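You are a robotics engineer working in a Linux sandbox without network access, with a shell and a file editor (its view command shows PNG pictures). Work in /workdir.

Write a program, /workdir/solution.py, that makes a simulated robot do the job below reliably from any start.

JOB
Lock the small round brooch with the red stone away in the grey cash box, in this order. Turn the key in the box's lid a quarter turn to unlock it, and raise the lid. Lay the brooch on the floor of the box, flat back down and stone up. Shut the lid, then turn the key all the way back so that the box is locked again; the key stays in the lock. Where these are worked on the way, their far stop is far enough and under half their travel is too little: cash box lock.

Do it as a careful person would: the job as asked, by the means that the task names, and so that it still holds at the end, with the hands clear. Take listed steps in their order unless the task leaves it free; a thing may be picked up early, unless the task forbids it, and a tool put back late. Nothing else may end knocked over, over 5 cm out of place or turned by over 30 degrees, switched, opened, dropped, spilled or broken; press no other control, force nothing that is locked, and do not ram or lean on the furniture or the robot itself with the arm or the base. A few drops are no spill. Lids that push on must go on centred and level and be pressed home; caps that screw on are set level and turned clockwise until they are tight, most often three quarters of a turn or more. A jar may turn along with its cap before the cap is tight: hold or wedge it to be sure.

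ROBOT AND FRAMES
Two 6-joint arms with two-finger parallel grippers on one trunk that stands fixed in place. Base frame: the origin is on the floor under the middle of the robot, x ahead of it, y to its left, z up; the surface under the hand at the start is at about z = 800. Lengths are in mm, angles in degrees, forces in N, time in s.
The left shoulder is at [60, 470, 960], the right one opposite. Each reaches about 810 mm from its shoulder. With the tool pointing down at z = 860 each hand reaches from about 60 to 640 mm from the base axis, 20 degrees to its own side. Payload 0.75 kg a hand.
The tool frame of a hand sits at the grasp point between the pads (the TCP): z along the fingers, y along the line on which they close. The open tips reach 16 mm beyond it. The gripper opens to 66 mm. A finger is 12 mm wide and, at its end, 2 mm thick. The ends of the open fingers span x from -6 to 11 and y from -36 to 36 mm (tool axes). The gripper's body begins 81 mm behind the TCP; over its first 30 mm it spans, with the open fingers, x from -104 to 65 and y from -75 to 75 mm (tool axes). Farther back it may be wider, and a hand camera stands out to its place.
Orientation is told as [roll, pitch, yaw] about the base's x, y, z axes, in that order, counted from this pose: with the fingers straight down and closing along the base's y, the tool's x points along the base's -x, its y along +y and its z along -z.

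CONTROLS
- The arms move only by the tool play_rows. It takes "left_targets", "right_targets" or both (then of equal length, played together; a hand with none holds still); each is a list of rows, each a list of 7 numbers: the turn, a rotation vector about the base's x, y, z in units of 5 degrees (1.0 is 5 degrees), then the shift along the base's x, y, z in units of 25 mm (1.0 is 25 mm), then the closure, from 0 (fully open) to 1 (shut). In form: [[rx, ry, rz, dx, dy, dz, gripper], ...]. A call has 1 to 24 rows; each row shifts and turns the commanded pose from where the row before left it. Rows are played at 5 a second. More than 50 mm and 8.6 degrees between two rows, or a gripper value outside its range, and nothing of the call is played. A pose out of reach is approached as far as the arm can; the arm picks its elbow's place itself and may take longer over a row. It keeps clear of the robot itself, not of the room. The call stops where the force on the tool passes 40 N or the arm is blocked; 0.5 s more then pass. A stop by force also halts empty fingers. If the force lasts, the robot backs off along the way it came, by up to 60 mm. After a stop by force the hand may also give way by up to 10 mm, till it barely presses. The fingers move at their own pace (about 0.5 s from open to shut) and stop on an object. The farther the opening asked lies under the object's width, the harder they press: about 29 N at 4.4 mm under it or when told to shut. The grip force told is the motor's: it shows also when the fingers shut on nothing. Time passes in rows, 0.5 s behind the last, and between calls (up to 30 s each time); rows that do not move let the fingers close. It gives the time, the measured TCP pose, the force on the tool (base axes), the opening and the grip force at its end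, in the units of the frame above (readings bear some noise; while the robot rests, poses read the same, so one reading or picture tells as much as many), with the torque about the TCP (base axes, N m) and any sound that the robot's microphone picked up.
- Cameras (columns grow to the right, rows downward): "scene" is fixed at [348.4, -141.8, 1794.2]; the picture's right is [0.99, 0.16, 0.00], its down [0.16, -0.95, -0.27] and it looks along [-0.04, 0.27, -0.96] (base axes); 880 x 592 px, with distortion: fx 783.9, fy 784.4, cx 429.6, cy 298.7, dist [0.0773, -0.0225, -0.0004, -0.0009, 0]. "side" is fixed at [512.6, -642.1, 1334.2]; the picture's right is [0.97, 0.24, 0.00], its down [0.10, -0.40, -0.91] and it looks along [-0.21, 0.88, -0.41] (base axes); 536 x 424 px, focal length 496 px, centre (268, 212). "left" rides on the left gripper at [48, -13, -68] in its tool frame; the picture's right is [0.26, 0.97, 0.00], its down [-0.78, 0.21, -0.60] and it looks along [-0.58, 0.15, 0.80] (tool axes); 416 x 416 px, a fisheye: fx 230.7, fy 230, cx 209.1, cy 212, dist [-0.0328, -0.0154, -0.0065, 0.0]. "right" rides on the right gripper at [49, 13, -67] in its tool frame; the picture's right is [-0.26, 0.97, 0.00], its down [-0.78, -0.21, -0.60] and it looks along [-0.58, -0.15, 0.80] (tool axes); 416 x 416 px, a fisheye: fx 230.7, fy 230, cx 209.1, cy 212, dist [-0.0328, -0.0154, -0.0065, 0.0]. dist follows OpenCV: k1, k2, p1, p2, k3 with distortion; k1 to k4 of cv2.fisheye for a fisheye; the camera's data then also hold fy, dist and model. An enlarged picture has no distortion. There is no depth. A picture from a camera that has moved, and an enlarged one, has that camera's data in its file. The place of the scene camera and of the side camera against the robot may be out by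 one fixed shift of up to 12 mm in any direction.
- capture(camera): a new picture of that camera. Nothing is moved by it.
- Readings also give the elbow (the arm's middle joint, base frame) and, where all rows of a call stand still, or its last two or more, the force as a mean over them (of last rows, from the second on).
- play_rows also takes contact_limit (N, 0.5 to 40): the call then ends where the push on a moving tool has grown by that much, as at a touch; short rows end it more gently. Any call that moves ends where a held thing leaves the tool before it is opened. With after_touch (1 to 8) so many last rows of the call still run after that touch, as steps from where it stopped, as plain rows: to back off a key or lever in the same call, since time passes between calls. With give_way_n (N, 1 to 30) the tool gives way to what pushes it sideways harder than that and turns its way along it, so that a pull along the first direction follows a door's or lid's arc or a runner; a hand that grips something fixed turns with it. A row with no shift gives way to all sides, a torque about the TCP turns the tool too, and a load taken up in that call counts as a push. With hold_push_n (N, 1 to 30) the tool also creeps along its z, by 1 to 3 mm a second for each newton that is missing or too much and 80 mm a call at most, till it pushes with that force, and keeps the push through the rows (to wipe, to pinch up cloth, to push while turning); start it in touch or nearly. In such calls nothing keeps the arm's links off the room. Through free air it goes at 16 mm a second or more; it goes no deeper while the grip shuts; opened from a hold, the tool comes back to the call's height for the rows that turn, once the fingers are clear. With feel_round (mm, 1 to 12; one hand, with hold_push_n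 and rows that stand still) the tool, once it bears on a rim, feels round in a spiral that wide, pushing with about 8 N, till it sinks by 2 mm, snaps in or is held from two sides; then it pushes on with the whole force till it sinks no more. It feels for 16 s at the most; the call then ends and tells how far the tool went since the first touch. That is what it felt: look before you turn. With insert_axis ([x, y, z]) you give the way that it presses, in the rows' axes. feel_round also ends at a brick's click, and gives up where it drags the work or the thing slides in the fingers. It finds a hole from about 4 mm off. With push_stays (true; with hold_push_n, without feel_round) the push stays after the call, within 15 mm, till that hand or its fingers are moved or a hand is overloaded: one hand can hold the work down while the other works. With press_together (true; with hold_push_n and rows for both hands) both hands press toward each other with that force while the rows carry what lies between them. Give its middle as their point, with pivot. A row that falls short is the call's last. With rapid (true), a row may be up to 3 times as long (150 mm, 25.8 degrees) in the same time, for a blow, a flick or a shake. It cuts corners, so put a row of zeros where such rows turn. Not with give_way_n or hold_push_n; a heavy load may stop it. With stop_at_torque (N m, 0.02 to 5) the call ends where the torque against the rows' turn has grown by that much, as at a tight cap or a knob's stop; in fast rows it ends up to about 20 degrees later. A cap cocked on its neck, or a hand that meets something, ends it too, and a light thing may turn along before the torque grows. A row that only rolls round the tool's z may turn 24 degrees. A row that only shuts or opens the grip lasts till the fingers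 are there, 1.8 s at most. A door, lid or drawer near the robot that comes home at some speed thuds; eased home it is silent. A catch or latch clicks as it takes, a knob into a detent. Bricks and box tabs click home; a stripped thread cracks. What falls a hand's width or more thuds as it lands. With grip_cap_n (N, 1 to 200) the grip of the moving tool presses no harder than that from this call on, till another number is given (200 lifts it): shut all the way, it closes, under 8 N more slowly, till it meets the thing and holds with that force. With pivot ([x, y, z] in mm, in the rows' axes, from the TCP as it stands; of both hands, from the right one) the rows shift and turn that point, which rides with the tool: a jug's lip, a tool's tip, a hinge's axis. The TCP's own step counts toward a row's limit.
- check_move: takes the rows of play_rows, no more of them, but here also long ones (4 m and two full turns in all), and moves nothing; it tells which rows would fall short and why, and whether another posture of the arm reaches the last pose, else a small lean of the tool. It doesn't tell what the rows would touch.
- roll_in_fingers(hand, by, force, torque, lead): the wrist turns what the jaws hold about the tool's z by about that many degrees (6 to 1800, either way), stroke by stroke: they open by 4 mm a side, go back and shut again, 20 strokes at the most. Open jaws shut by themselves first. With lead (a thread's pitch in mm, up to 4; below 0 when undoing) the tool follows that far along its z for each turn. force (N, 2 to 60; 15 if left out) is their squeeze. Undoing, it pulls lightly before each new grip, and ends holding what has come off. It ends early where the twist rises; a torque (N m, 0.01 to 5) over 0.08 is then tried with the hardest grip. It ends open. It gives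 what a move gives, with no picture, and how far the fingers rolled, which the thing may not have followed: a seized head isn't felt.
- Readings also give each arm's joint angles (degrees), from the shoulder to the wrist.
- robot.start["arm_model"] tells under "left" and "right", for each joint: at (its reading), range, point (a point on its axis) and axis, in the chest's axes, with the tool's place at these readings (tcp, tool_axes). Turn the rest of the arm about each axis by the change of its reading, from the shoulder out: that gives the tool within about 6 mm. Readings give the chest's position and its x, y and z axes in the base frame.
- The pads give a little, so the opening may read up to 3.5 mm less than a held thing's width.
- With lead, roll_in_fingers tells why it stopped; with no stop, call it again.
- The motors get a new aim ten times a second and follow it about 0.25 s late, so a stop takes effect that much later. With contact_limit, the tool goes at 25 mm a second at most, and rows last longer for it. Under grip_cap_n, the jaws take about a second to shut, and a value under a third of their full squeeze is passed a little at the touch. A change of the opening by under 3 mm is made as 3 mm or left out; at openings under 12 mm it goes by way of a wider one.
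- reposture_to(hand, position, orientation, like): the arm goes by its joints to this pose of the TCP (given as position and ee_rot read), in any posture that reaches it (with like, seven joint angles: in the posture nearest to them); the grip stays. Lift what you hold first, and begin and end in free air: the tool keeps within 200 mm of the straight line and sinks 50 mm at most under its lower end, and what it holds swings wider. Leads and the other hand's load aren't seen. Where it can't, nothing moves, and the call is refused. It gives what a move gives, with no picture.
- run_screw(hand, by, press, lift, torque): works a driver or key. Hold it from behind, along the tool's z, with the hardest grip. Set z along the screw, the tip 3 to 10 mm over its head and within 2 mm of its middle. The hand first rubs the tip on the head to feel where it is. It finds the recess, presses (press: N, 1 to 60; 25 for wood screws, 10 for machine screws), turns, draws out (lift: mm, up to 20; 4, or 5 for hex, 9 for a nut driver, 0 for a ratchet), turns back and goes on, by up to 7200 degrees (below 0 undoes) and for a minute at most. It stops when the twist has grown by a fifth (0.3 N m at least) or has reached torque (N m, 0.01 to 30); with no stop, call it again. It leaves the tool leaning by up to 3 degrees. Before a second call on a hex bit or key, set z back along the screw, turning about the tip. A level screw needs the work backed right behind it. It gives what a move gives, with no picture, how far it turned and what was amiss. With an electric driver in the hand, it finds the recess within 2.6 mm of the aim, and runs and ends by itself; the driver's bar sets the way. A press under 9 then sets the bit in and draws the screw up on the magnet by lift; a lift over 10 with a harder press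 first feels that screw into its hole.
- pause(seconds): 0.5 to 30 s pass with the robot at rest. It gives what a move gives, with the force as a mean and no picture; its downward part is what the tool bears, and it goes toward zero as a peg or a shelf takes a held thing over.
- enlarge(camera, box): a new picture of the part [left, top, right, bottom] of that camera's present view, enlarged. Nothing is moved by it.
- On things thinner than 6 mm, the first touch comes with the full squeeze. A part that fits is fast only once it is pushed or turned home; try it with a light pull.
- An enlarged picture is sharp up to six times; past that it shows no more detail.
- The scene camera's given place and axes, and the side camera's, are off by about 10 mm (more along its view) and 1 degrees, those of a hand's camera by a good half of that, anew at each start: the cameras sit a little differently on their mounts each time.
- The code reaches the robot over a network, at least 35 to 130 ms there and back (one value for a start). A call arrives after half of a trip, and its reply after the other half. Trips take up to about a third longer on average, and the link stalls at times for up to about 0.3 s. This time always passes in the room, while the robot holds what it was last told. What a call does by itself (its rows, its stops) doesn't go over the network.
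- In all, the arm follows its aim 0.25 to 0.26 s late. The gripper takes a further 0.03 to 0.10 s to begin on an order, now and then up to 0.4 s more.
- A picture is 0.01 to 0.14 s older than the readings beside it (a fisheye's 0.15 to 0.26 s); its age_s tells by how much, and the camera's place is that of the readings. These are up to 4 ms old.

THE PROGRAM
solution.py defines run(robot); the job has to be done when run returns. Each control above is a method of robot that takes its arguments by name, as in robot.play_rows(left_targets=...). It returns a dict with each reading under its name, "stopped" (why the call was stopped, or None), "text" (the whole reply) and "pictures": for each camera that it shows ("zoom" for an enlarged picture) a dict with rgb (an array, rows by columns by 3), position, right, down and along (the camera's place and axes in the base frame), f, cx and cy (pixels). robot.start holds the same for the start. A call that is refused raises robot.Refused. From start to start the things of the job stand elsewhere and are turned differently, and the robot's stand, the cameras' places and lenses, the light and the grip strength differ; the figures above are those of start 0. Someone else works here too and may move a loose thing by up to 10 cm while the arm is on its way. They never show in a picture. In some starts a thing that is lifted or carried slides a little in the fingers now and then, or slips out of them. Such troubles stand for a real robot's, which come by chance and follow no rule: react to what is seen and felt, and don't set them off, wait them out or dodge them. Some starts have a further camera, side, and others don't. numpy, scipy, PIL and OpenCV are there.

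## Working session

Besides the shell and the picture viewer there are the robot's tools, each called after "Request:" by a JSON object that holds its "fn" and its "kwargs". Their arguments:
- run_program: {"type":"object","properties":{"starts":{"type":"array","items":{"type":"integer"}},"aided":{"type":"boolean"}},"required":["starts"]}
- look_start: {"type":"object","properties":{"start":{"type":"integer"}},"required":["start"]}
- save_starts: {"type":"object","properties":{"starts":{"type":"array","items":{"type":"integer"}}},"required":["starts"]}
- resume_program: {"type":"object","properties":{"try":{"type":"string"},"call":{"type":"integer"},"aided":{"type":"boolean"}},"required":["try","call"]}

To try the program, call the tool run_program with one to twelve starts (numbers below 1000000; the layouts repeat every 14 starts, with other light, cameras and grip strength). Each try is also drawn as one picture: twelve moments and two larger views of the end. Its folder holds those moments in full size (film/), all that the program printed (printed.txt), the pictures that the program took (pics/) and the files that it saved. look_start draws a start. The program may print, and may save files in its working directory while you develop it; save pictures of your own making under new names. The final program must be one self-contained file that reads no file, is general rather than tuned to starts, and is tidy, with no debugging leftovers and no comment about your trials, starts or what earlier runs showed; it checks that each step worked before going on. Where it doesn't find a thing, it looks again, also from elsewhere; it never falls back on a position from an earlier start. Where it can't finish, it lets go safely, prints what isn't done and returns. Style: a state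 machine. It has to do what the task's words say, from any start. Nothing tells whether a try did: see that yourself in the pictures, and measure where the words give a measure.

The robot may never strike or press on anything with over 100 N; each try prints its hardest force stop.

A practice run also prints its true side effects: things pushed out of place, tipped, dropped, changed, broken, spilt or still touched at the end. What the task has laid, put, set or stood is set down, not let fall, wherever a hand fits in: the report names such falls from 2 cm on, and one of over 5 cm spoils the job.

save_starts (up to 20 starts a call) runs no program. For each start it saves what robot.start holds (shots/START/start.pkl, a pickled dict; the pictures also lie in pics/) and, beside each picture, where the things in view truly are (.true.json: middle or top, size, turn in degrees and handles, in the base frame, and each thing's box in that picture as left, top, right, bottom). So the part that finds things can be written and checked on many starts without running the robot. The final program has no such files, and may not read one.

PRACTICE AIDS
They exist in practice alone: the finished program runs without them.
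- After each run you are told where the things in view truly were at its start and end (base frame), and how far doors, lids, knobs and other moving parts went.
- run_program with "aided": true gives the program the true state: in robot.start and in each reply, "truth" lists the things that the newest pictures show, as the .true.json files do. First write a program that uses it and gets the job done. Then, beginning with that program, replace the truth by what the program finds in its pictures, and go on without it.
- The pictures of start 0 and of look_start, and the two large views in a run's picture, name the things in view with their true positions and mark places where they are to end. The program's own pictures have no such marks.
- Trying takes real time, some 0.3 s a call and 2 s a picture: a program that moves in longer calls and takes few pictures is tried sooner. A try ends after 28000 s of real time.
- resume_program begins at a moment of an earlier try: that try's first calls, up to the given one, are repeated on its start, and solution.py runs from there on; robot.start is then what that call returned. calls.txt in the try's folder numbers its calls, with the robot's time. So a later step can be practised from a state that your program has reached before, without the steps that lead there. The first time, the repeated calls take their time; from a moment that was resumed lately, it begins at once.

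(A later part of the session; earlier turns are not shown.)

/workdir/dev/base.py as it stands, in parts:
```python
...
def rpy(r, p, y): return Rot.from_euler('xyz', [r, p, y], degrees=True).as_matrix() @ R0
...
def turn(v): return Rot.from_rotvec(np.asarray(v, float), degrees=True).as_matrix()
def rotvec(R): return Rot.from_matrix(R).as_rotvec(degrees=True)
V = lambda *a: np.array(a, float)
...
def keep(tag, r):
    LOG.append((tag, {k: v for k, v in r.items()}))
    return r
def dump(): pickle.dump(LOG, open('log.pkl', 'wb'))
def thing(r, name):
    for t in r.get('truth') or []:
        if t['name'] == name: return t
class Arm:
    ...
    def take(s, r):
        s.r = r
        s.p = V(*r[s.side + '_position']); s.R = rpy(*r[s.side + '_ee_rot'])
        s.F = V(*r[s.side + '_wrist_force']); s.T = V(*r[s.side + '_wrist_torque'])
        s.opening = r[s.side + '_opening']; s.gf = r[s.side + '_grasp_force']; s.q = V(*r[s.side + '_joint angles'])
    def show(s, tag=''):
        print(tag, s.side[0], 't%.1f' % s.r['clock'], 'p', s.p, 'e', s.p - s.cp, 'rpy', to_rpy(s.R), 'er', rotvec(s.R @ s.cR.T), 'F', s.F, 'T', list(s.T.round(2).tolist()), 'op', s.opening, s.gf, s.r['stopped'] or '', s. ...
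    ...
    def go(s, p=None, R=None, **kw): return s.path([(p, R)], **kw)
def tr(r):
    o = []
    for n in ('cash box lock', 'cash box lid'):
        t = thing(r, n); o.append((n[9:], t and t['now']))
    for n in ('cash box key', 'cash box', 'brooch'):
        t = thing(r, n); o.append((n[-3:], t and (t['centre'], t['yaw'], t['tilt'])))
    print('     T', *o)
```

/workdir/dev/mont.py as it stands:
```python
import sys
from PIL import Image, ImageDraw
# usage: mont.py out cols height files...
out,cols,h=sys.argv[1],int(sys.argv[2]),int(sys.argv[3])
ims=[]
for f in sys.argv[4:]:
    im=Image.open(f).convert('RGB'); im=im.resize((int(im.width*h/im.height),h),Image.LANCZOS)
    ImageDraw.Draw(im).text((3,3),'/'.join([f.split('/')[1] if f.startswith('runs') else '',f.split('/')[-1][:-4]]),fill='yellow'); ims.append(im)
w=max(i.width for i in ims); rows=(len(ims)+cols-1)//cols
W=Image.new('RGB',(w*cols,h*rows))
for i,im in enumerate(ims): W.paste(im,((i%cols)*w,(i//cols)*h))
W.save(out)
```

View /workdir/dev/m.png

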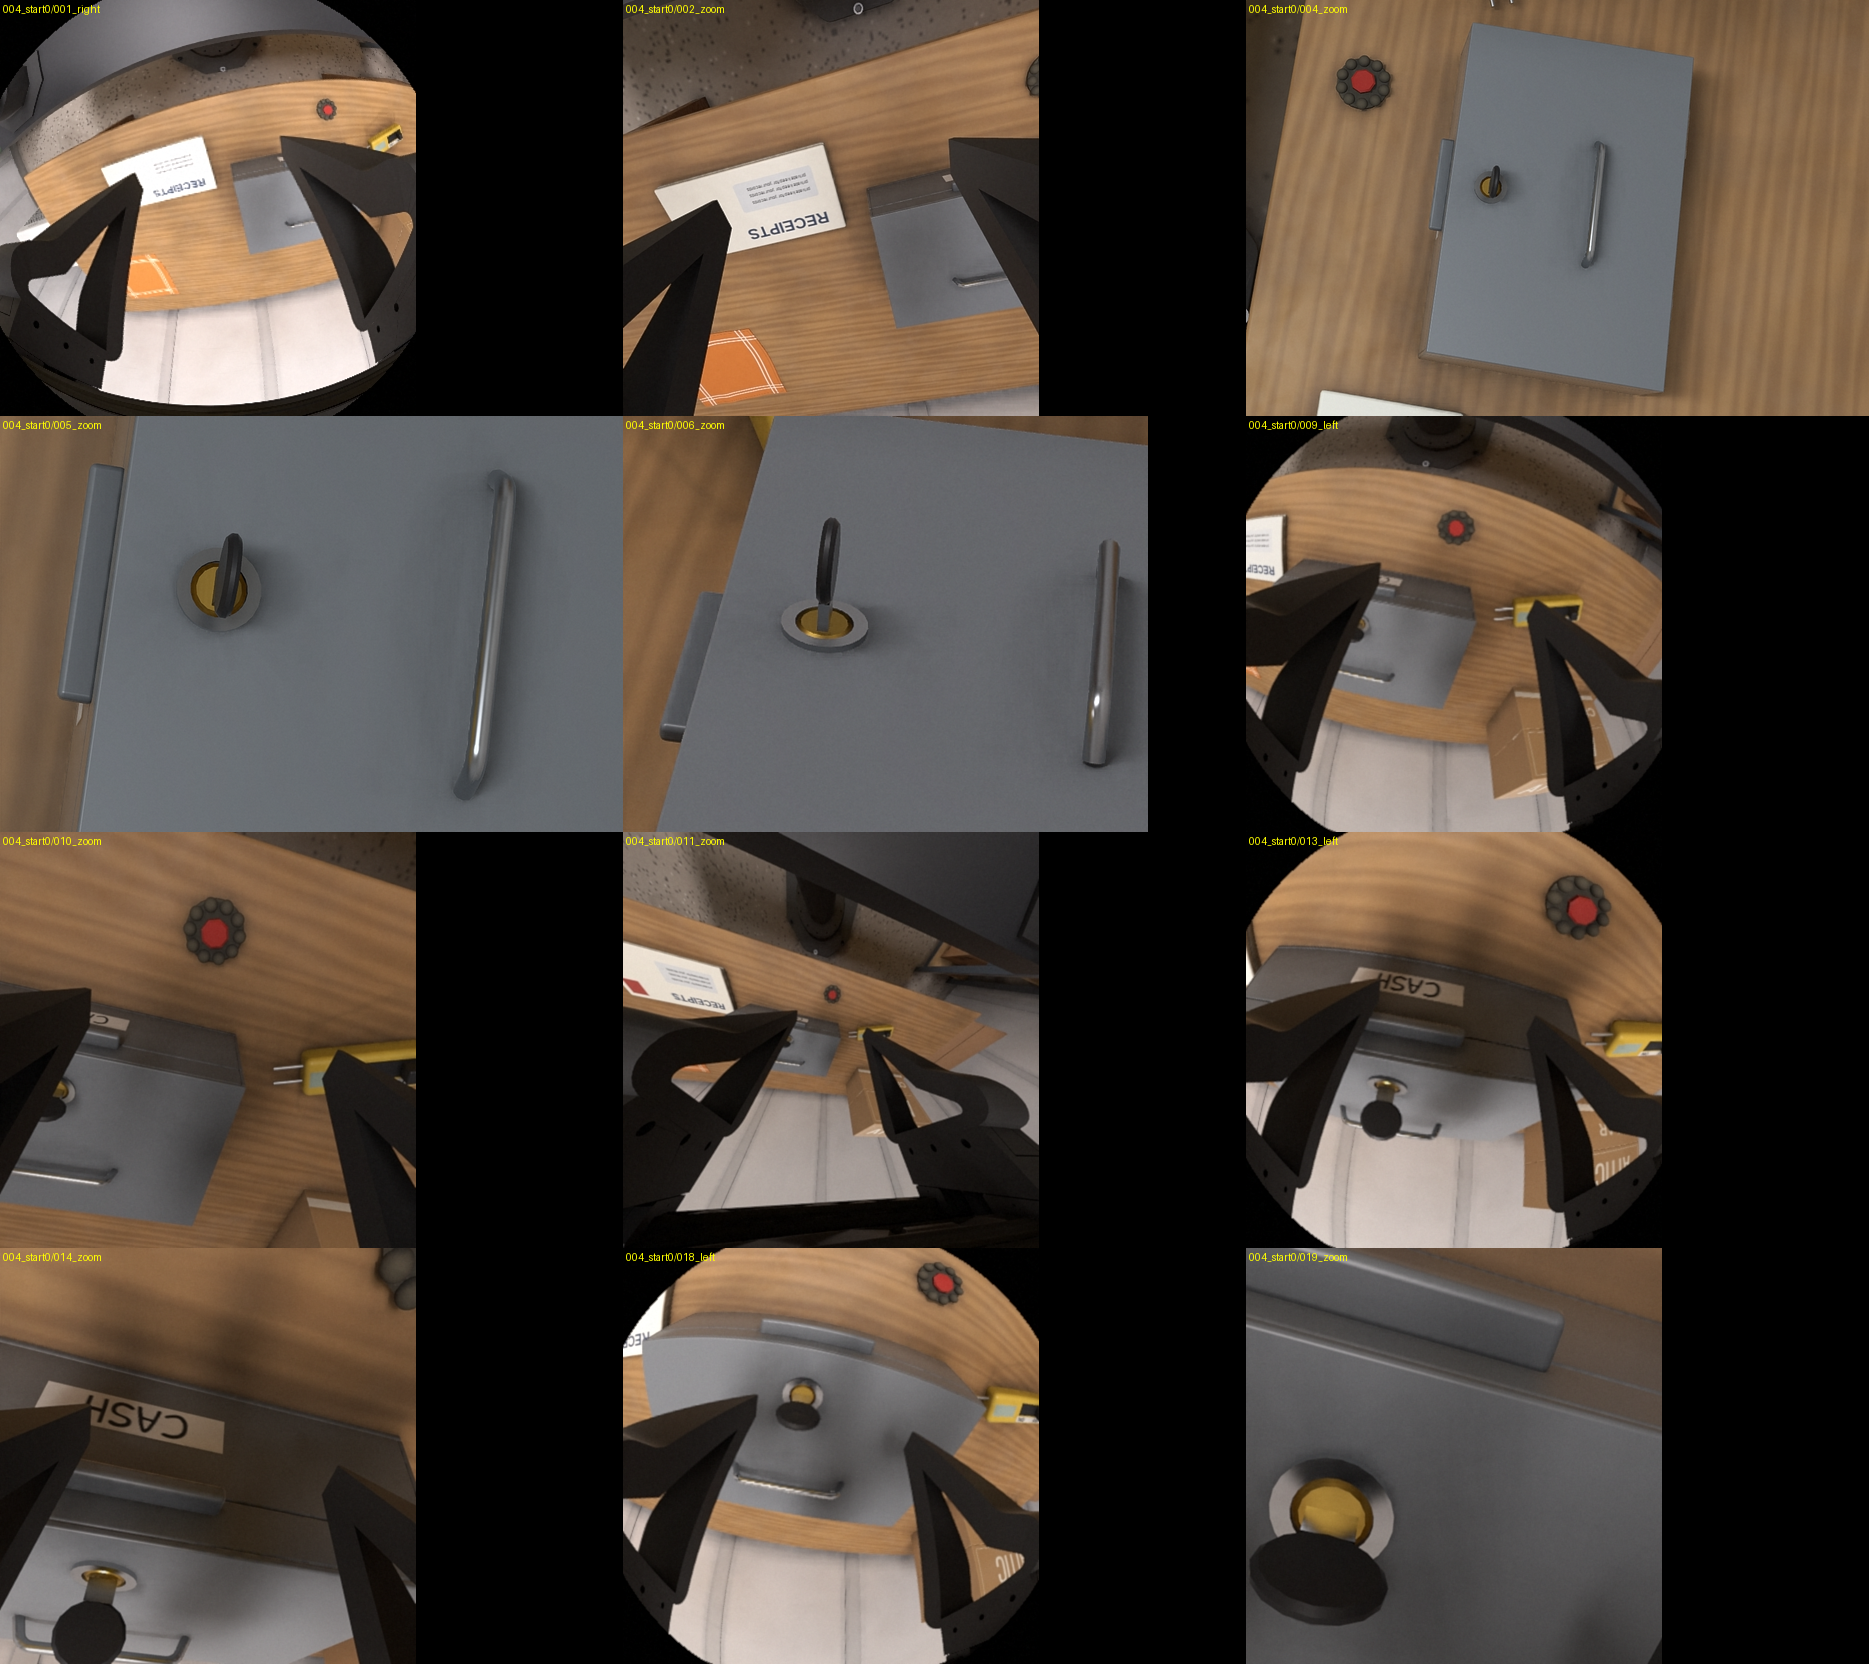

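```bash
cd /workdir && cat >> dev/base.py <<'E'
def settle(A, p, R, n=3, tol=1.0):
    A.go(p + (A.cp - A.p) * 0.0, R, tail=2)
    for i in range(n):
        e = p - A.p
        if np.linalg.norm(e) < tol: break
        A.go(A.cp + 0.7 * e, tail=2)
        print('    settle', A.p - p, A.cp - p)
E
cat > dev/e4.py <<'E'
def run(robot):
    L = Arm(robot, 'left'); Rr = Arm(robot, 'right')
    Rr.go(V(250, -480, 1150), rpy(0, 0, 0))
    lean = turn(V(-0.73, -0.68, 0) * 6)
    L.go(V(430, 70, 960), lean @ rpy(0, 0, 90), g=0.6); L.show()
    settle(L, V(445, 51, 945), lean @ rpy(0, 0, 90)); L.show()
    keep('c', robot.capture(camera='left'))
    settle(L, V(445, 51, 912), lean @ rpy(0, 0, 90)); L.show(); tr(L.r)
    keep('c', robot.capture(camera='left'))
    L.go(g=1 - 7 / 66, tail=2); L.show(); tr(L.r)
    keep('c', robot.capture(camera='left'))
    keep('z', robot.enlarge(camera='side', box=[300, 240, 390, 310]))
    for y in (75, 60, 45, 30, 15, 0, -5, -10, -15):
        L.go(R=lean @ rpy(0, 0, y), ang=5); L.show(); tr(L.r)
        if y in (45, 0): keep('c', robot.capture(camera='left'))
        if thing(L.r, 'cash box lock')['now'] > 88: break
    keep('z', robot.enlarge(camera='side', box=[300, 240, 390, 310]))
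    L.go(R=lean @ rpy(0, 0, 0), g=0.6); L.show(); tr(L.r)
    L.go(L.cp + V(0, 0, 45)); L.show(); tr(L.r)
    keep('c', robot.capture(camera='left'))
    dump()
E
cat dev/base.py dev/e4.py > solution.py
```

```text
(no output)
```

Request:
{"fn": "run_program", "kwargs": {"starts": [0], "aided": true}}

```text
start 0: the program ran to its end; ended at 28 s after 28 calls; force stops 0; side effects: cash key was pushed out of place; picture: runs/005_start0/film.png
truly, at the start (base frame, mm): cash box lock middle [445.0, 53.0, 877.0], turned to -0.0 degrees (shut 0.0, open 90.0); cash box lid middle [498.0, 53.0, 878.0], turned to -0.0 degrees (shut 0.0, open 100.0); brooch middle [339.0, 138.0, 806.0], turned 132.0 degrees; cash box key middle [445.0, 53.0, 901.0], turned 90.0 degrees; moisture meter switch middle [400.0, 326.0, 833.0], slid to 0.0 (shut 0.0, open 22.0); moisture meter middle [419.0, 285.0, 812.0], turned -70.0 degrees; stuffed envelope middle [400.0, -217.0, 812.0], turned -90.0 degrees; stuffed envelope middle [400.0, -217.0, 804.0], turned -90.0 degrees; cash box middle [500.0, 53.0, 830.0], turned -90.0 degrees
truly, at the end (base frame, mm): cash box lock middle [446.0, 53.0, 877.0], turned to 88.4 degrees (shut 0.0, open 90.0); cash box lid middle [500.0, 53.0, 878.0], turned to -0.0 degrees (shut 0.0, open 100.0); brooch middle [339.0, 138.0, 806.0], turned 132.0 degrees; cash box key middle [446.0, 53.0, 901.0], turned 2.0 degrees; cash box middle [501.0, 53.0, 830.0], turned -90.0 degrees; moisture meter middle [419.0, 285.0, 812.0], turned -70.0 degrees; moisture meter switch middle [400.0, 326.0, 833.0], slid to 0.0 (shut 0.0, open 22.0); stuffed envelope middle [400.0, -217.0, 812.0], turned -90.0 degrees; stuffed envelope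 middle [400.0, -217.0, 804.0], turned -90.0 degrees; stored box middle [680.0, 433.0, 950.0], turned 90.0 degrees
truly, parts that move: cash box lock turns from 0 (shut) to 90 (open) degrees: -0 at the start, -0 to 88.4 on the way, 88.4 at the end; cash box lid turns from 0 (shut) to 100 (open) degrees: -0 at the start, -0 to -0 on the way, -0 at the end; moisture meter switch slides from 0 (shut) to 22 (open) mm: 0 at the start, 0 to 0 on the way, 0 at the end
('och', ([339.0, 138.0, 806.0], 132.0, 0))
 l t20.6 p [444.6  48.5 909.4] e [-3.8  0.9 -6.1] rpy [-5.4 -0.4 45.3] er [ 0.8 -0.   0.3] F [ 12.1 -14.9   6.8] T [0.46, 0.3, 0.06] op 6.8 2.1  
     T ('lock', 35.0) ('lid', -0.0) ('key', ([447.0, 52.0, 901.0], 55.0, 0)) ('box', ([502.0, 53.0, 830.0], -90.0, 0)) ('och', ([339.0, 138.0, 806.0], 132.0, 0))
 l t22.0 p [445.1  48.5 905.9] e [-3.3  0.9 -9.6] rpy [-5.3 -1.6 30.3] er [0.6 0.  0.2] F [ 4.7 -7.5 -0.3] T [0.01, -0.12, 0.04] op 6.7 1.7  
     T ('lock', 48.3) ('lid', -0.0) ('key', ([447.0, 52.0, 901.0], 42.0, 0)) ('box', ([502.0, 53.0, 830.0], -90.0, 0)) ('och', ([339.0, 138.0, 806.0], 132.0, 0))
 l t23.2 p [445.2  48.3 905.6] e [-3.2  0.7 -9.9] rpy [-4.9 -2.7 15.4] er [0.3 0.2 0.3] F [  8.2 -10.2   1.2] T [0.1, -0.04, 0.09] op 6.6 1.3  
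     T ('lock', 64.3) ('lid', -0.0) ('key', ([447.0, 53.0, 901.0], 26.0, 0)) ('box', ([502.0, 53.0, 830.0], -90.0, 0)) ('och', ([339.0, 138.0, 806.0], 132.0, 0))
 l t24.4 p [444.6  48.3 905.5] e [ -3.8   0.7 -10. ] rpy [-4.1 -3.7  0.5] er [0.3 0.4 0.4] F [-6.   5.6 -5.4] T [-0.34, -0.41, 0.05] op 6.5 1.4  
     T ('lock', 82.4) ('lid', -0.0) ('key', ([447.0, 53.0, 901.0], 8.0, 0)) ('box', ([502.0, 53.0, 830.0], -90.0, 0)) ('och', ([339.0, 138.0, 806.0], 132.0, 0))
 l t25.2 p [443.8  48.2 906.7] e [-4.6  0.6 -8.8] rpy [-3.7 -3.9 -4.8] er [0.4 0.5 0.1] F [-13.1  13.2  -6.2] T [-0.29, -0.44, 0.06] op 6.5 1.2  
     T ('lock', 84.2) ('lid', -0.0) ('key', ([446.0, 53.0, 901.0], 6.0, 0)) ('box', ([501.0, 53.0, 830.0], -90.0, 0)) ('och', ([339.0, 138.0, 806.0], 132.0, 0))
 l t26.2 p [443.8  48.1 907.2] e [-4.6  0.5 -8.3] rpy [-3.5 -4.1 -9.5] er [0.2 0.6 0.4] F [-0.2 -2.2  0.7] T [0.17, 0.14, 0.09] op 6.6 1.7  
     T ('lock', 88.3) ('lid', -0.0) ('key', ([446.0, 53.0, 901.0], 2.0, 0)) ('box', ([501.0, 53.0, 830.0], -90.0, 0)) ('och', ([339.0, 138.0, 806.0], 132.0, 0))
 l t27.3 p [445.2  50.2 906. ] e [-3.2  2.6 -9.5] rpy [-3.9 -3.6 -0.3] er [ 0.5  0.5 -0.4] F [-4.9  4.  -2.9] T [-0.32, -0.31, -0.02] op 26.6 0.0  
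     T ('lock', 88.4) ('lid', -0.0) ('key', ([446.0, 53.0, 901.0], 2.0, 0)) ('box', ([501.0, 53.0, 830.0], -90.0, 0)) ('och', ([339.0, 138.0, 806.0], 132.0, 0))
 l t28.3 p [444.9  50.  950. ] e [ -3.5   2.4 -10.5] rpy [-4.  -3.6 -0. ] er [ 0.4  0.5 -0.1] F [-15.9  16.7  -7.1] T [-0.33, -0.2, -0.03] op 26.6 0.0  
     T ('lock', 88.4) ('lid', -0.0) ('key', ([446.0, 53.0, 901.0], 2.0, 0)) ('box', ([501.0, 53.0, 830.0], -90.0, 0)) ('och', ([339.0, 138.0, 806.0], 132.0, 0))
```

```bash
cd /workdir && cut -c1-150 runs/005_start0/printed.txt | head -16;  python3 dev/mont.py dev/m.png 4 330 $(ls runs/005_start0/pics/*.png | tail -n +5)
cat > dev/e5.py <<'E'
def run(robot):
    L = Arm(robot, 'left')
    L.g = 0.5
    R = turn(V(-30, 0, 0)) @ rpy(0, 0, -90)
    L.go(V(470, 75, 950), rpy(0, 0, -45) if 0 else turn(V(-20, 0, 0)) @ rpy(0, 0, -45)); L.show()
    L.go(V(502, 75, 935), R, tail=2); L.show()
    keep('c', robot.capture(camera='left'))
    L.go(V(502, 75, 910), R, tail=2); L.show(); tr(L.r)
    keep('c', robot.capture(camera='left'))
    L.go(g=1, tail=2); L.show(); tr(L.r)
    keep('z', robot.enlarge(camera='side', box=[265, 200, 445, 400]))
    H = V(588, 53, 861); p0 = L.cp.copy()
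    for a in (5, 10, 15, 20, 25, 30):
        L.go(H + turn([0, a, 0]) @ (p0 - H), turn(V(0, -a * 0.6, 0)) @ R, step=5); L.show(); tr(L.r)
    keep('z', robot.enlarge(camera='side', box=[265, 200, 445, 400]))
    L.go(g=0.6); L.show(); tr(L.r); print(L.r['text'][-200:])
    L.go(tail=10); L.show(); tr(L.r)
    keep('z', robot.enlarge(camera='side', box=[265, 200, 445, 400]))
    dump()
E
cat dev/base.py dev/e5.py > solution.py
```

```text
 l t6.9 p [425.1  74.1 958.3] e [-4.9  4.1 -1.7] rpy [-3.8  2.7 89.6] er [ 1.7  0.3 -0.3] F [-16.8  18.5  -4. ] T [0.27, 0.36, -0.02] op 26.0 0.1  
    settle [-0.9  1.1 -0.8] [ 1.8 -2.4  1.1]
    settle [-0.3  0.   0. ] [ 2.4 -3.1  1.7]
 l t10.6 p [444.7  51.  945. ] e [-2.7  3.1 -1.7] rpy [-4.2  3.1 89.8] er [ 1.3 -0.1 -0. ] F [-21.   24.7  -7.2] T [-0.42, -0.22, -0.01] op 26.0 0.0  
    settle [-1.4  1.4  0.6] [ 2.3 -2.5  8.2]
    settle [-0.1  0.   6.1] [ 3.3 -3.4  7.8]
    settle [ 0.8 -0.9  6. ] [ 3.4 -3.4  3.5]
 l t15.5 p [445.8  50.1 918. ] e [-2.6  2.5  2.5] rpy [-4.4  3.3 89.8] er [ 1.1 -0.3 -0. ] F [ 2.  -1.8  4.7] T [0.31, 0.38, -0.04] op 26.0 0.1  
     T ('lock', -0.0) ('lid', -0.0) ('key', ([445.0, 53.0, 901.0], 90.0, 0)) ('box', ([500.0, 53.0, 830.0], -90.0, 0)) ('och', ([339.0, 138.0, 806.0],
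 l t16.9 p [444.2  48.9 917.5] e [-4.2  1.3  2. ] rpy [-4.3  3.3 89.7] er [ 1.1 -0.2 -0.1] F [ 2.9 -4.3  5.9] T [0.34, 0.37, 0.01] op 6.2 0.5  
     T ('lock', 0.0) ('lid', -0.0) ('key', ([447.0, 52.0, 901.0], 90.0, 0)) ('box', ([502.0, 53.0, 830.0], -90.0, 0)) ('och', ([339.0, 138.0, 806.0], 
 l t18.1 p [444.   48.2 914. ] e [-4.4  0.6 -1.5] rpy [-4.9  2.1 75.2] er [ 1.1 -0.1  0.3] F [-4.4  3.5  2.9] T [0.19, 0.08, 0.07] op 6.6 1.4  
     T ('lock', 4.3) ('lid', -0.0) ('key', ([447.0, 52.0, 901.0], 86.0, 0)) ('box', ([502.0, 53.0, 830.0], -90.0, 0)) ('och', ([339.0, 138.0, 806.0], 
 l t19.5 p [444.2  48.1 913.8] e [-4.2  0.5 -1.7] rpy [-5.3  0.8 60.1] er [ 1.  -0.1  0.2] F [ 5.  -6.4  5.4] T [0.37, 0.33, 0.07] op 6.7 2.5  
     T ('lock', 18.1) ('lid', -0.0) ('key', ([447.0, 52.0, 901.0], 72.0, 0)) ('box', ([502.0, 53.0, 830.0], -90.0, 0)) ('och', ([339.0, 138.0, 806.0],
 l t20.6 p [444.6  48.5 909.4] e [-3.8  0.9 -6.1] rpy [-5.4 -0.4 45.3] er [ 0.8 -0.   0.3] F [ 12.1 -14.9   6.8] T [0.46, 0.3, 0.06] op 6.8 2.1  
```

View /workdir/dev/m.png

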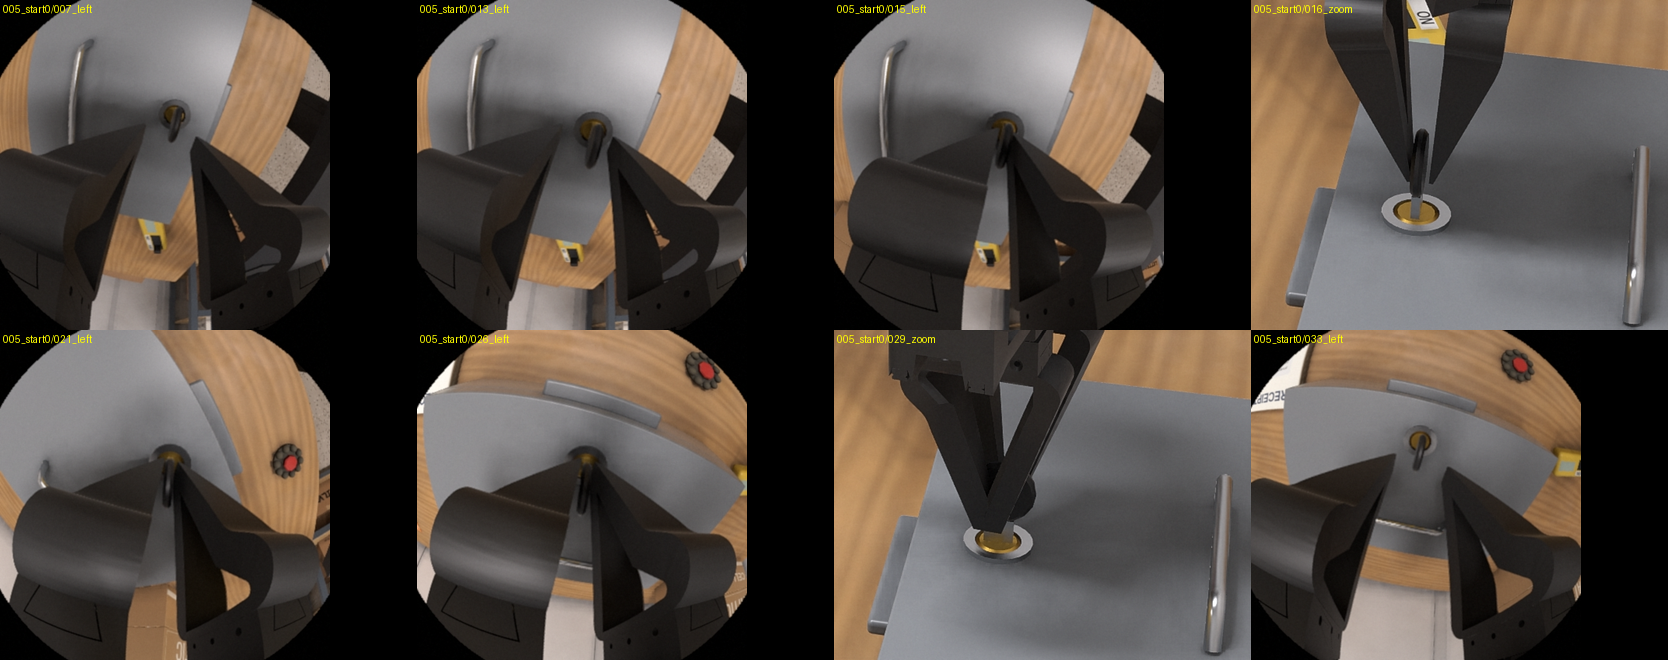

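Request:
{"fn": "resume_program", "kwargs": {"try": "005_start0", "call": 27, "aided": true}}

```text
start 0: the program ran to its end; ended at 45 s after 17 calls; force stops 0; side effects: cash key was pushed out of place; picture: runs/006_start0/film.png
truly, at the start (base frame, mm): cash box lock middle [445.0, 53.0, 877.0], turned to -0.0 degrees (shut 0.0, open 90.0); cash box lid middle [498.0, 53.0, 878.0], turned to -0.0 degrees (shut 0.0, open 100.0); brooch middle [339.0, 138.0, 806.0], turned 132.0 degrees; cash box key middle [445.0, 53.0, 901.0], turned 90.0 degrees; moisture meter switch middle [400.0, 326.0, 833.0], slid to 0.0 (shut 0.0, open 22.0); moisture meter middle [419.0, 285.0, 812.0], turned -70.0 degrees; stuffed envelope middle [400.0, -217.0, 812.0], turned -90.0 degrees; stuffed envelope middle [400.0, -217.0, 804.0], turned -90.0 degrees; cash box middle [500.0, 53.0, 830.0], turned -90.0 degrees
truly, at the end (base frame, mm): cash box lock middle [453.0, 54.0, 877.0], turned to 88.4 degrees (shut 0.0, open 90.0); cash box lid middle [506.0, 53.0, 878.0], turned to -0.0 degrees (shut 0.0, open 100.0); brooch middle [339.0, 138.0, 806.0], turned 132.0 degrees; cash box key middle [453.0, 54.0, 901.0], turned 0.0 degrees; cash box middle [508.0, 52.0, 830.0], turned -91.0 degrees; moisture meter middle [419.0, 285.0, 812.0], turned -70.0 degrees; moisture meter switch middle [400.0, 326.0, 833.0], slid to 0.0 (shut 0.0, open 22.0); stuffed envelope middle [400.0, -217.0, 812.0], turned -90.0 degrees; stuffed envelope middle [400.0, -217.0, 804.0], turned -90.0 degrees; stored box middle [680.0, 433.0, 950.0], turned 90.0 degrees; stored box middle [680.0, 433.0, 850.0], turned -90.0 degrees
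truly, parts that move: cash box lock turns from 0 (shut) to 90 (open) degrees: -0 at the start, -0 to 88.4 on the way, 88.4 at the end; cash box lid turns from 0 (shut) to 100 (open) degrees: -0 at the start, -0 to -0 on the way, -0 at the end; moisture meter switch slides from 0 (shut) to 22 (open) mm: 0 at the start, 0 to 0 on the way, 0 at the end
)) ('box', ([501.0, 53.0, 830.0], -90.0, 0)) ('och', ([339.0, 138.0, 806.0], 132.0, 0))
 l t36.9 p [512.7  75.1 912.7] e [  0.9   0.1 -11.5] rpy [  2.7 -29.6 -91.7] er [ 0.4  3.7 -0.3] F [ 23.9 -14.4  -0.5] T [0.07, 0.47, -0.15] op 0.0 22.9  
     T ('lock', 88.4) ('lid', -0.0) ('key', ([446.0, 53.0, 901.0], 2.0, 0)) ('box', ([501.0, 53.0, 830.0], -90.0, 0)) ('och', ([339.0, 138.0, 806.0], 132.0, 0))
 l t37.8 p [515.9  74.6 914.1] e [ -1.7  -0.4 -16.5] rpy [  5.3 -29.  -93.5] er [ 0.9  4.4 -0.8] F [ 23.7 -14.7  -1.6] T [0.11, 0.46, -0.14] op 0.0 22.4  
     T ('lock', 88.4) ('lid', -0.0) ('key', ([447.0, 53.0, 901.0], 1.0, 0)) ('box', ([502.0, 53.0, 830.0], -90.0, 0)) ('och', ([339.0, 138.0, 806.0], 132.0, 0))
 l t38.8 p [522.6  72.8 921. ] e [ -1.3  -2.2 -15.5] rpy [  9.  -29.1 -95.4] er [ 0.6  4.1 -0.9] F [ 21.6 -13.7  -1.2] T [0.08, 0.45, -0.15] op 0.0 22.6  
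     T ('lock', 88.4) ('lid', -0.0) ('key', ([453.0, 54.0, 901.0], 0.0, 0)) ('box', ([508.0, 52.0, 830.0], -91.0, 0)) ('och', ([339.0, 138.0, 806.0], 132.0, 0))
 l t39.8 p [530.8  74.4 927. ] e [  0.   -0.6 -14.8] rpy [ 12.6 -28.8 -97. ] er [ 0.6  4.  -0.7] F [ 24.1 -16.7   0.5] T [0.08, 0.45, -0.12] op 0.0 22.4  
     T ('lock', 88.4) ('lid', -0.0) ('key', ([453.0, 54.0, 901.0], 0.0, 0)) ('box', ([508.0, 52.0, 830.0], -91.0, 0)) ('och', ([339.0, 138.0, 806.0], 132.0, 0))
 l t40.7 p [539.8  75.  931.1] e [  1.8   0.  -15.3] rpy [ 16.2 -28.3 -98.6] er [ 0.7  3.8 -0.6] F [ 22.8 -14.9  -0.2] T [0.09, 0.49, -0.15] op 0.0 22.8  
     T ('lock', 88.4) ('lid', -0.0) ('key', ([453.0, 54.0, 901.0], 0.0, 0)) ('box', ([508.0, 52.0, 830.0], -91.0, 0)) ('och', ([339.0, 138.0, 806.0], 132.0, 0))
 l t41.7 p [539.4  74.3 931.2] e [  1.4  -0.7 -15.2] rpy [ 16.4 -28.1 -98.8] er [ 0.9  3.6 -0.7] F [ 23.6 -14.9  -0.6] T [0.14, 0.4, -0.18] op 26.0 0.1  
     T ('lock', 88.4) ('lid', -0.0) ('key', ([453.0, 54.0, 901.0], 0.0, 0)) ('box', ([508.0, 52.0, 830.0], -91.0, 0)) ('och', ([339.0, 138.0, 806.0], 132.0, 0))

right_elbow: [-29.0, -462.9, 1252.9]
left joints allow a turn about the tool's z of: [100.0, -240.0]
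chest position: [0.0, -0.1, 960.0]
chest axes: [[1.0, 0.0, 0.0], [0.0, 1.0, 0.0], [0.0, 0.0, 1.0]]
 l t44.5 p [539.1  74.4 931.5] e [  1.1  -0.6 -14.9] rpy [ 16.5 -28.1 -98.9] er [ 0.9  3.5 -0.7] F [ 21.6 -13.7   0.4] T [0.15, 0.39, -0.16] op 26.0 0.0  
     T ('lock', 88.4) ('lid', -0.0) ('key', ([453.0, 54.0, 901.0], 0.0, 0)) ('box', ([508.0, 52.0, 830.0], -91.0, 0)) ('och', ([339.0, 138.0, 806.0], 132.0, 0))
```

```bash
cd /workdir && cut -c1-150 runs/006_start0/printed.txt | head -8;  python3 dev/mont.py dev/m.png 5 330 $(ls runs/006_start0/pics/*.png | tail -n 5)
```

```text
 l t30.1 p [471.6  73.9 938.5] e [  1.6  -1.1 -11.5] rpy [-15.6 -12.2 -42.5] er [0.4 2.1 0.5] F [ 24.  -19.1   2.5] T [0.38, 0.32, -0.09] op 32.6 0.1 
 l t32.2 p [501.   74.8 942.8] e [-1.  -0.2  7.8] rpy [ -2.3 -30.2 -89.3] er [-0.2  2.  -0.5] F [-9.5  5.9 -0.3] T [0.18, 0.02, -0.05] op 32.6 0.1  
 l t33.4 p [502.3  74.  921.6] e [ 0.3 -1.  11.6] rpy [ -1.9 -30.5 -89.7] er [-0.5  1.6 -0.7] F [ 5.  -5.1  6. ] T [0.26, 0.3, -0.23] op 32.6 0.1  
     T ('lock', 88.4) ('lid', -0.0) ('key', ([446.0, 53.0, 901.0], 2.0, 0)) ('box', ([501.0, 53.0, 830.0], -90.0, 0)) ('och', ([339.0, 138.0, 806.0], 
 l t34.8 p [502.5  74.2 920.4] e [ 0.5 -0.8 10.4] rpy [ -2.  -30.4 -89.6] er [-0.4  1.7 -0.6] F [-10.9   6.4   0.3] T [-0.16, -0.09, 0.1] op 0.0 22.9 
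     T ('lock', 88.4) ('lid', -0.0) ('key', ([446.0, 53.0, 901.0], 2.0, 0)) ('box', ([501.0, 53.0, 830.0], -90.0, 0)) ('och', ([339.0, 138.0, 806.0], 
 l t35.9 p [507.5  75.  917. ] e [ 0.9  0.  -0.3] rpy [  0.3 -29.9 -90.7] er [ 0.1  2.7 -0.5] F [16.2 -8.8  3.2] T [0.21, 0.4, -0.18] op 0.0 22.7  
     T ('lock', 88.4) ('lid', -0.0) ('key', ([446.0, 53.0, 901.0], 2.0, 0)) ('box', ([501.0, 53.0, 830.0], -90.0, 0)) ('och', ([339.0, 138.0, 806.0], 
```

View /workdir/dev/m.png

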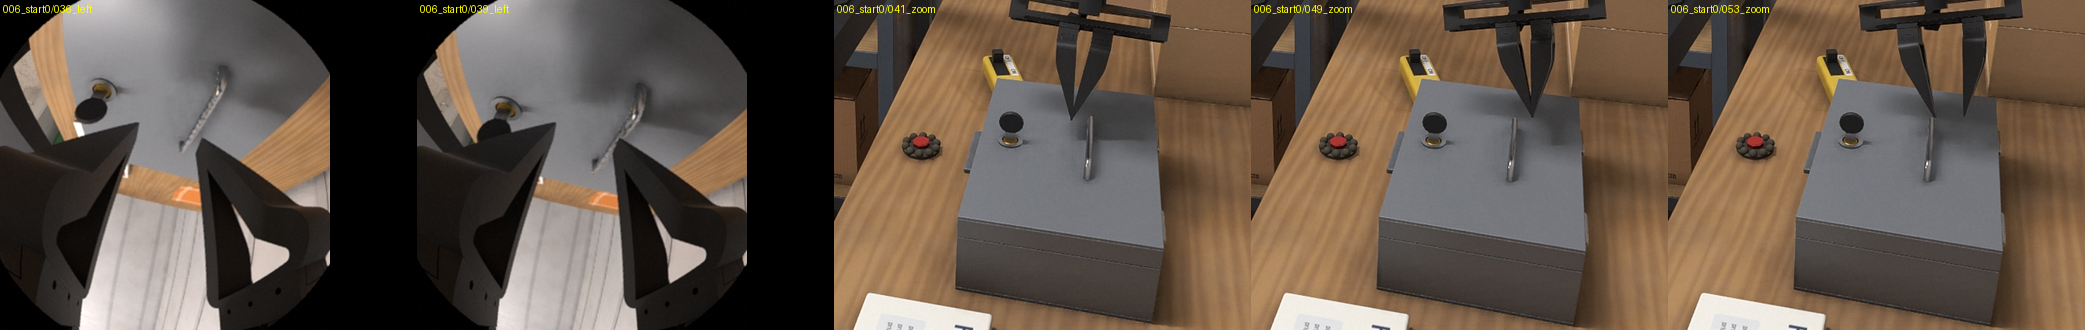

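```bash
cd /workdir && cat >> dev/base.py <<'E'
class Chain:
    def __init__(s, model, chest):
        use = [i for i, r in enumerate(model['range']) if r[1] > r[0]]
        s.use = use
        s.at = np.array(model['at'])[use]; s.range = np.array(model['range'])[use]
        s.pt = np.array(model['point'])[use] + chest
        ax = np.array(model['axis'])[use]; s.ax = ax / np.linalg.norm(ax, axis=1)[:, None]
        s.tcp = np.array(model['tcp']) + chest; s.R = Rot.from_matrix(np.array(model['tool_axes']).T).as_matrix()
    def fk(s, q):
        R, t = np.eye(3), np.zeros(3); P, A = [], []
        Rs = turn(s.ax * (q - s.at)[:, None])
        for i in range(6):
            P.append(R @ s.pt[i] + t); A.append(R @ s.ax[i])
            t = t + R @ (s.pt[i] - Rs[i] @ s.pt[i]); R = R @ Rs[i]
        p = R @ s.tcp + t; P, A = np.array(P), np.array(A)
        return p, R @ s.R, np.vstack([np.radians(np.cross(A, p - P)).T, A.T])
    def ik(s, p, R, q):
        q = q.copy(); W = V(1, 1, 1, 4, 4, 4)
        for _ in range(40):
            p1, R1, J = s.fk(q); e = np.r_[p - p1, rotvec(R @ R1.T)] * W
            if np.abs(e).max() < 0.02: break
            J = J * W[:, None]
            d = np.linalg.solve(J.T @ J + 0.01 * np.eye(6), J.T @ e); q += d * min(1, 20 / np.abs(d).max())
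        return q
E
cat > dev/e6.py <<'E'
def run(robot):
    L = Arm(robot, 'left'); Rr = Arm(robot, 'right')
    Rr.go(V(250, -480, 1150), rpy(0, 0, 0))
    C = Chain(robot.start['arm_model']['left'], V(0, 0, 960))
    def js(tag):
        q = C.ik(L.p, L.R, L.q[C.use]); qc = C.ik(L.cp, L.cR, q); J = C.fk(q)[2]
        tau = np.degrees(J[:3].T @ L.F) / 1000 + J[3:].T @ L.T
        print('%-8s t%5.1f' % (tag, L.r['clock']), 'e', ' '.join('%5.1f' % x for x in L.p - L.cp), ' dq', ' '.join('%5.2f' % x for x in q - qc), ' tau', ' '.join('%5.2f' % x for x in tau), ' qc', ' '.join('%5.1f' % x for x in qc), L.r['stopped'] or '')
    lean = turn(V(-0.73, -0.68, 0) * 15)
    L.go(V(430, 70, 980), lean @ rpy(0, 0, 45), g=0.6); js('go')
    def hold():
        for i in range(3): L.go(); js('hold')
        L.take(robot.pause(seconds=3)); js('pause3')
        L.go(tail=15); js('hold15')
    hold()
    L.go(L.cp + V(0, 0, 30)); js('up30'); hold()
    L.go(L.cp + V(0, 0, -30)); js('dn30'); hold()
    for i in range(8): L.go(L.cp + V(0, 0, 2)); js('up2')
    for i in range(8): L.go(L.cp + V(0, 0, -2)); js('dn2')
    for i in range(5): L.go(L.cp + V(1.4, 1.4, 0)); js('tan2')
    for i in range(5): L.go(L.cp - V(1.4, 1.4, 0)); js('-tan2')
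    for i in range(5): L.go(L.cp + V(1.4, -1.4, 0)); js('rad2')
    for i in range(5): L.go(L.cp - V(1.4, -1.4, 0)); js('-rad2')
    for y in (30, 15, 0, 15, 30): L.go(R=lean @ rpy(0, 0, y)); js('roll')
    L.go(L.cp + V(0, 0, 30), step=2); js('slowup'); L.go(); js('hold')
    L.go(L.cp + V(0, 0, -30), step=2); js('slowdn'); L.go(); js('hold')
    L.go(L.cp + V(100, -100, 0)); print([l for l in L.r['text'].split('\n') if not l.startswith(('left_', 'right_', 'chest'))])
E
cat dev/base.py dev/e6.py > solution.py
```

```text
(no output)
```

Request:
{"fn": "run_program", "kwargs": {"starts": [0]}}

```text
start 0: the program ran to its end; ended at 79 s after 65 calls; force stops 0; side effects: none; picture: runs/007_start0/film.png
truly, at the start (base frame, mm): cash box lock middle [445.0, 53.0, 877.0], turned to -0.0 degrees (shut 0.0, open 90.0); cash box lid middle [498.0, 53.0, 878.0], turned to -0.0 degrees (shut 0.0, open 100.0); brooch middle [339.0, 138.0, 806.0], turned 132.0 degrees; cash box key middle [445.0, 53.0, 901.0], turned 90.0 degrees; moisture meter switch middle [400.0, 326.0, 833.0], slid to 0.0 (shut 0.0, open 22.0); moisture meter middle [419.0, 285.0, 812.0], turned -70.0 degrees; stuffed envelope middle [400.0, -217.0, 812.0], turned -90.0 degrees; stuffed envelope middle [400.0, -217.0, 804.0], turned -90.0 degrees; cash box middle [500.0, 53.0, 830.0], turned -90.0 degrees
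truly, at the end (base frame, mm): cash box lock middle [445.0, 53.0, 877.0], turned to -0.0 degrees (shut 0.0, open 90.0); cash box lid middle [498.0, 53.0, 878.0], turned to -0.0 degrees (shut 0.0, open 100.0); brooch middle [339.0, 138.0, 806.0], turned 132.0 degrees; cash box key middle [445.0, 53.0, 901.0], turned 90.0 degrees; cash box middle [500.0, 53.0, 830.0], turned -90.0 degrees; stuffed envelope middle [400.0, -217.0, 812.0], turned -90.0 degrees; stuffed envelope middle [400.0, -217.0, 804.0], turned -90.0 degrees; moisture meter middle [419.0, 285.0, 812.0], turned -70.0 degrees; moisture meter switch middle [400.0, 326.0, 833.0], slid to 0.0 (shut 0.0, open 22.0)
truly, parts that move: cash box lock turns from 0 (shut) to 90 (open) degrees: -0 at the start, -0 to -0 on the way, -0 at the end; cash box lid turns from 0 (shut) to 100 (open) degrees: -0 at the start, -0 to -0 on the way, -0 at the end; moisture meter switch slides from 0 (shut) to 22 (open) mm: 0 at the start, 0 to 0 on the way, 0 at the end
.22  2.44  6.74  0.22  4.47  0.04  qc  47.2  30.5  62.4   0.0  72.1  92.2 
-rad2    t 61.5 e  -1.8   1.9  -1.3  dq  0.23 -0.53  1.13 -0.67 -0.51  0.57  tau -0.58 -1.83 -1.69 -0.13 -0.53  0.04  qc  47.2  30.0  63.2   0.0  71.8  92.2 
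-rad2    t 62.2 e  -1.6   1.7  -5.0  dq  0.26 -0.01  0.88 -0.76 -0.28  0.60  tau -0.50 -3.11 -4.89 -0.12 -2.55 -0.00  qc  47.2  29.6  64.0  -0.0  71.5  92.2 
-rad2    t 63.0 e  -1.5   1.8  -9.0  dq  0.24  0.37  0.94 -0.73 -0.33  0.58  tau  0.35 -2.06 -5.28  0.19 -3.30  0.02  qc  47.2  29.1  64.8  -0.0  71.2  92.2 
-rad2    t 63.8 e  -1.3   1.8 -13.2  dq  0.21  0.88  0.83 -0.70 -0.22  0.56  tau -0.47 -2.10 -6.41 -0.13 -4.22  0.00  qc  47.2  28.6  65.5  -0.0  70.9  92.2 
-rad2    t 64.5 e  -1.4   1.6 -17.7  dq  0.23  1.39  0.77 -0.68 -0.18  0.58  tau -0.83 -1.82 -7.02 -0.27 -4.83  0.01  qc  47.2  28.2  66.3  -0.0  70.6  92.2 
roll     t 65.5 e  -1.7   1.4 -17.7  dq  0.26  1.29  0.95 -0.65 -0.38  1.14  tau -0.18  1.37 -1.51 -0.06 -2.13  0.01  qc  47.2  28.2  66.3  -0.0  70.6  77.2 
roll     t 66.4 e  -1.8   1.3 -17.4  dq  0.24  1.33  0.83 -0.54 -0.23  0.82  tau  0.28  0.81 -3.07 -0.03 -2.85 -0.00  qc  47.2  28.2  66.3  -0.0  70.6  62.2 
roll     t 67.4 e  -2.5   0.9 -17.4  dq  0.17  1.22  1.02 -0.13 -0.41  0.65  tau  0.61 -0.04 -4.61  0.11 -3.62 -0.02  qc  47.2  28.2  66.3  -0.0  70.6  47.2 
roll     t 68.4 e  -2.3   1.4 -17.7  dq  0.16  1.21  1.09 -0.24 -0.42  0.08  tau -0.11  0.58 -2.57  0.06 -2.39  0.04  qc  47.2  28.2  66.3  -0.0  70.6  62.2 
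roll     t 69.4 e  -1.9   1.9 -17.6  dq  0.18  1.15  1.17 -0.49 -0.49  0.02  tau  0.29  0.67 -3.63  0.16 -3.14 -0.01  qc  47.2  28.2  66.3  -0.0  70.6  77.2 
slowup   t 73.0 e  -1.9   1.8 -20.0  dq  0.18  1.17  1.54 -0.46 -0.53  0.50  tau  0.15  4.59  3.93  0.08  1.00  0.01  qc  47.2  28.0  60.9  -0.0  76.2  77.2 
hold     t 73.7 e  -1.8   1.8 -19.5  dq  0.18  1.18  1.42 -0.46 -0.43  0.49  tau -0.16  3.85  3.35 -0.06  0.85 -0.04  qc  47.2  28.0  60.9  -0.0  76.2  77.2 
slowdn   t 77.3 e  -1.0   1.1 -12.1  dq  0.18  1.00  0.43 -0.52  0.02  0.50  tau -0.31 -1.87 -5.73 -0.15 -3.70 -0.02  qc  47.2  28.2  66.3  -0.0  70.6  77.2 
hold     t 78.0 e  -1.1   1.1 -12.2  dq  0.19  0.98  0.47 -0.52 -0.01  0.51  tau -0.21 -1.33 -5.24 -0.12 -3.55 -0.03  qc  47.2  28.2  66.3  -0.0  70.6  77.2 
['clock: 79.4', 'left hand out of reach, approached as far as the arm can: row 4 (row 4: the arm is stretched; short by 18.0 mm and 0.0 degrees)', "left joints allow a turn about the tool's z of: [250.0, -90.0]"]
```

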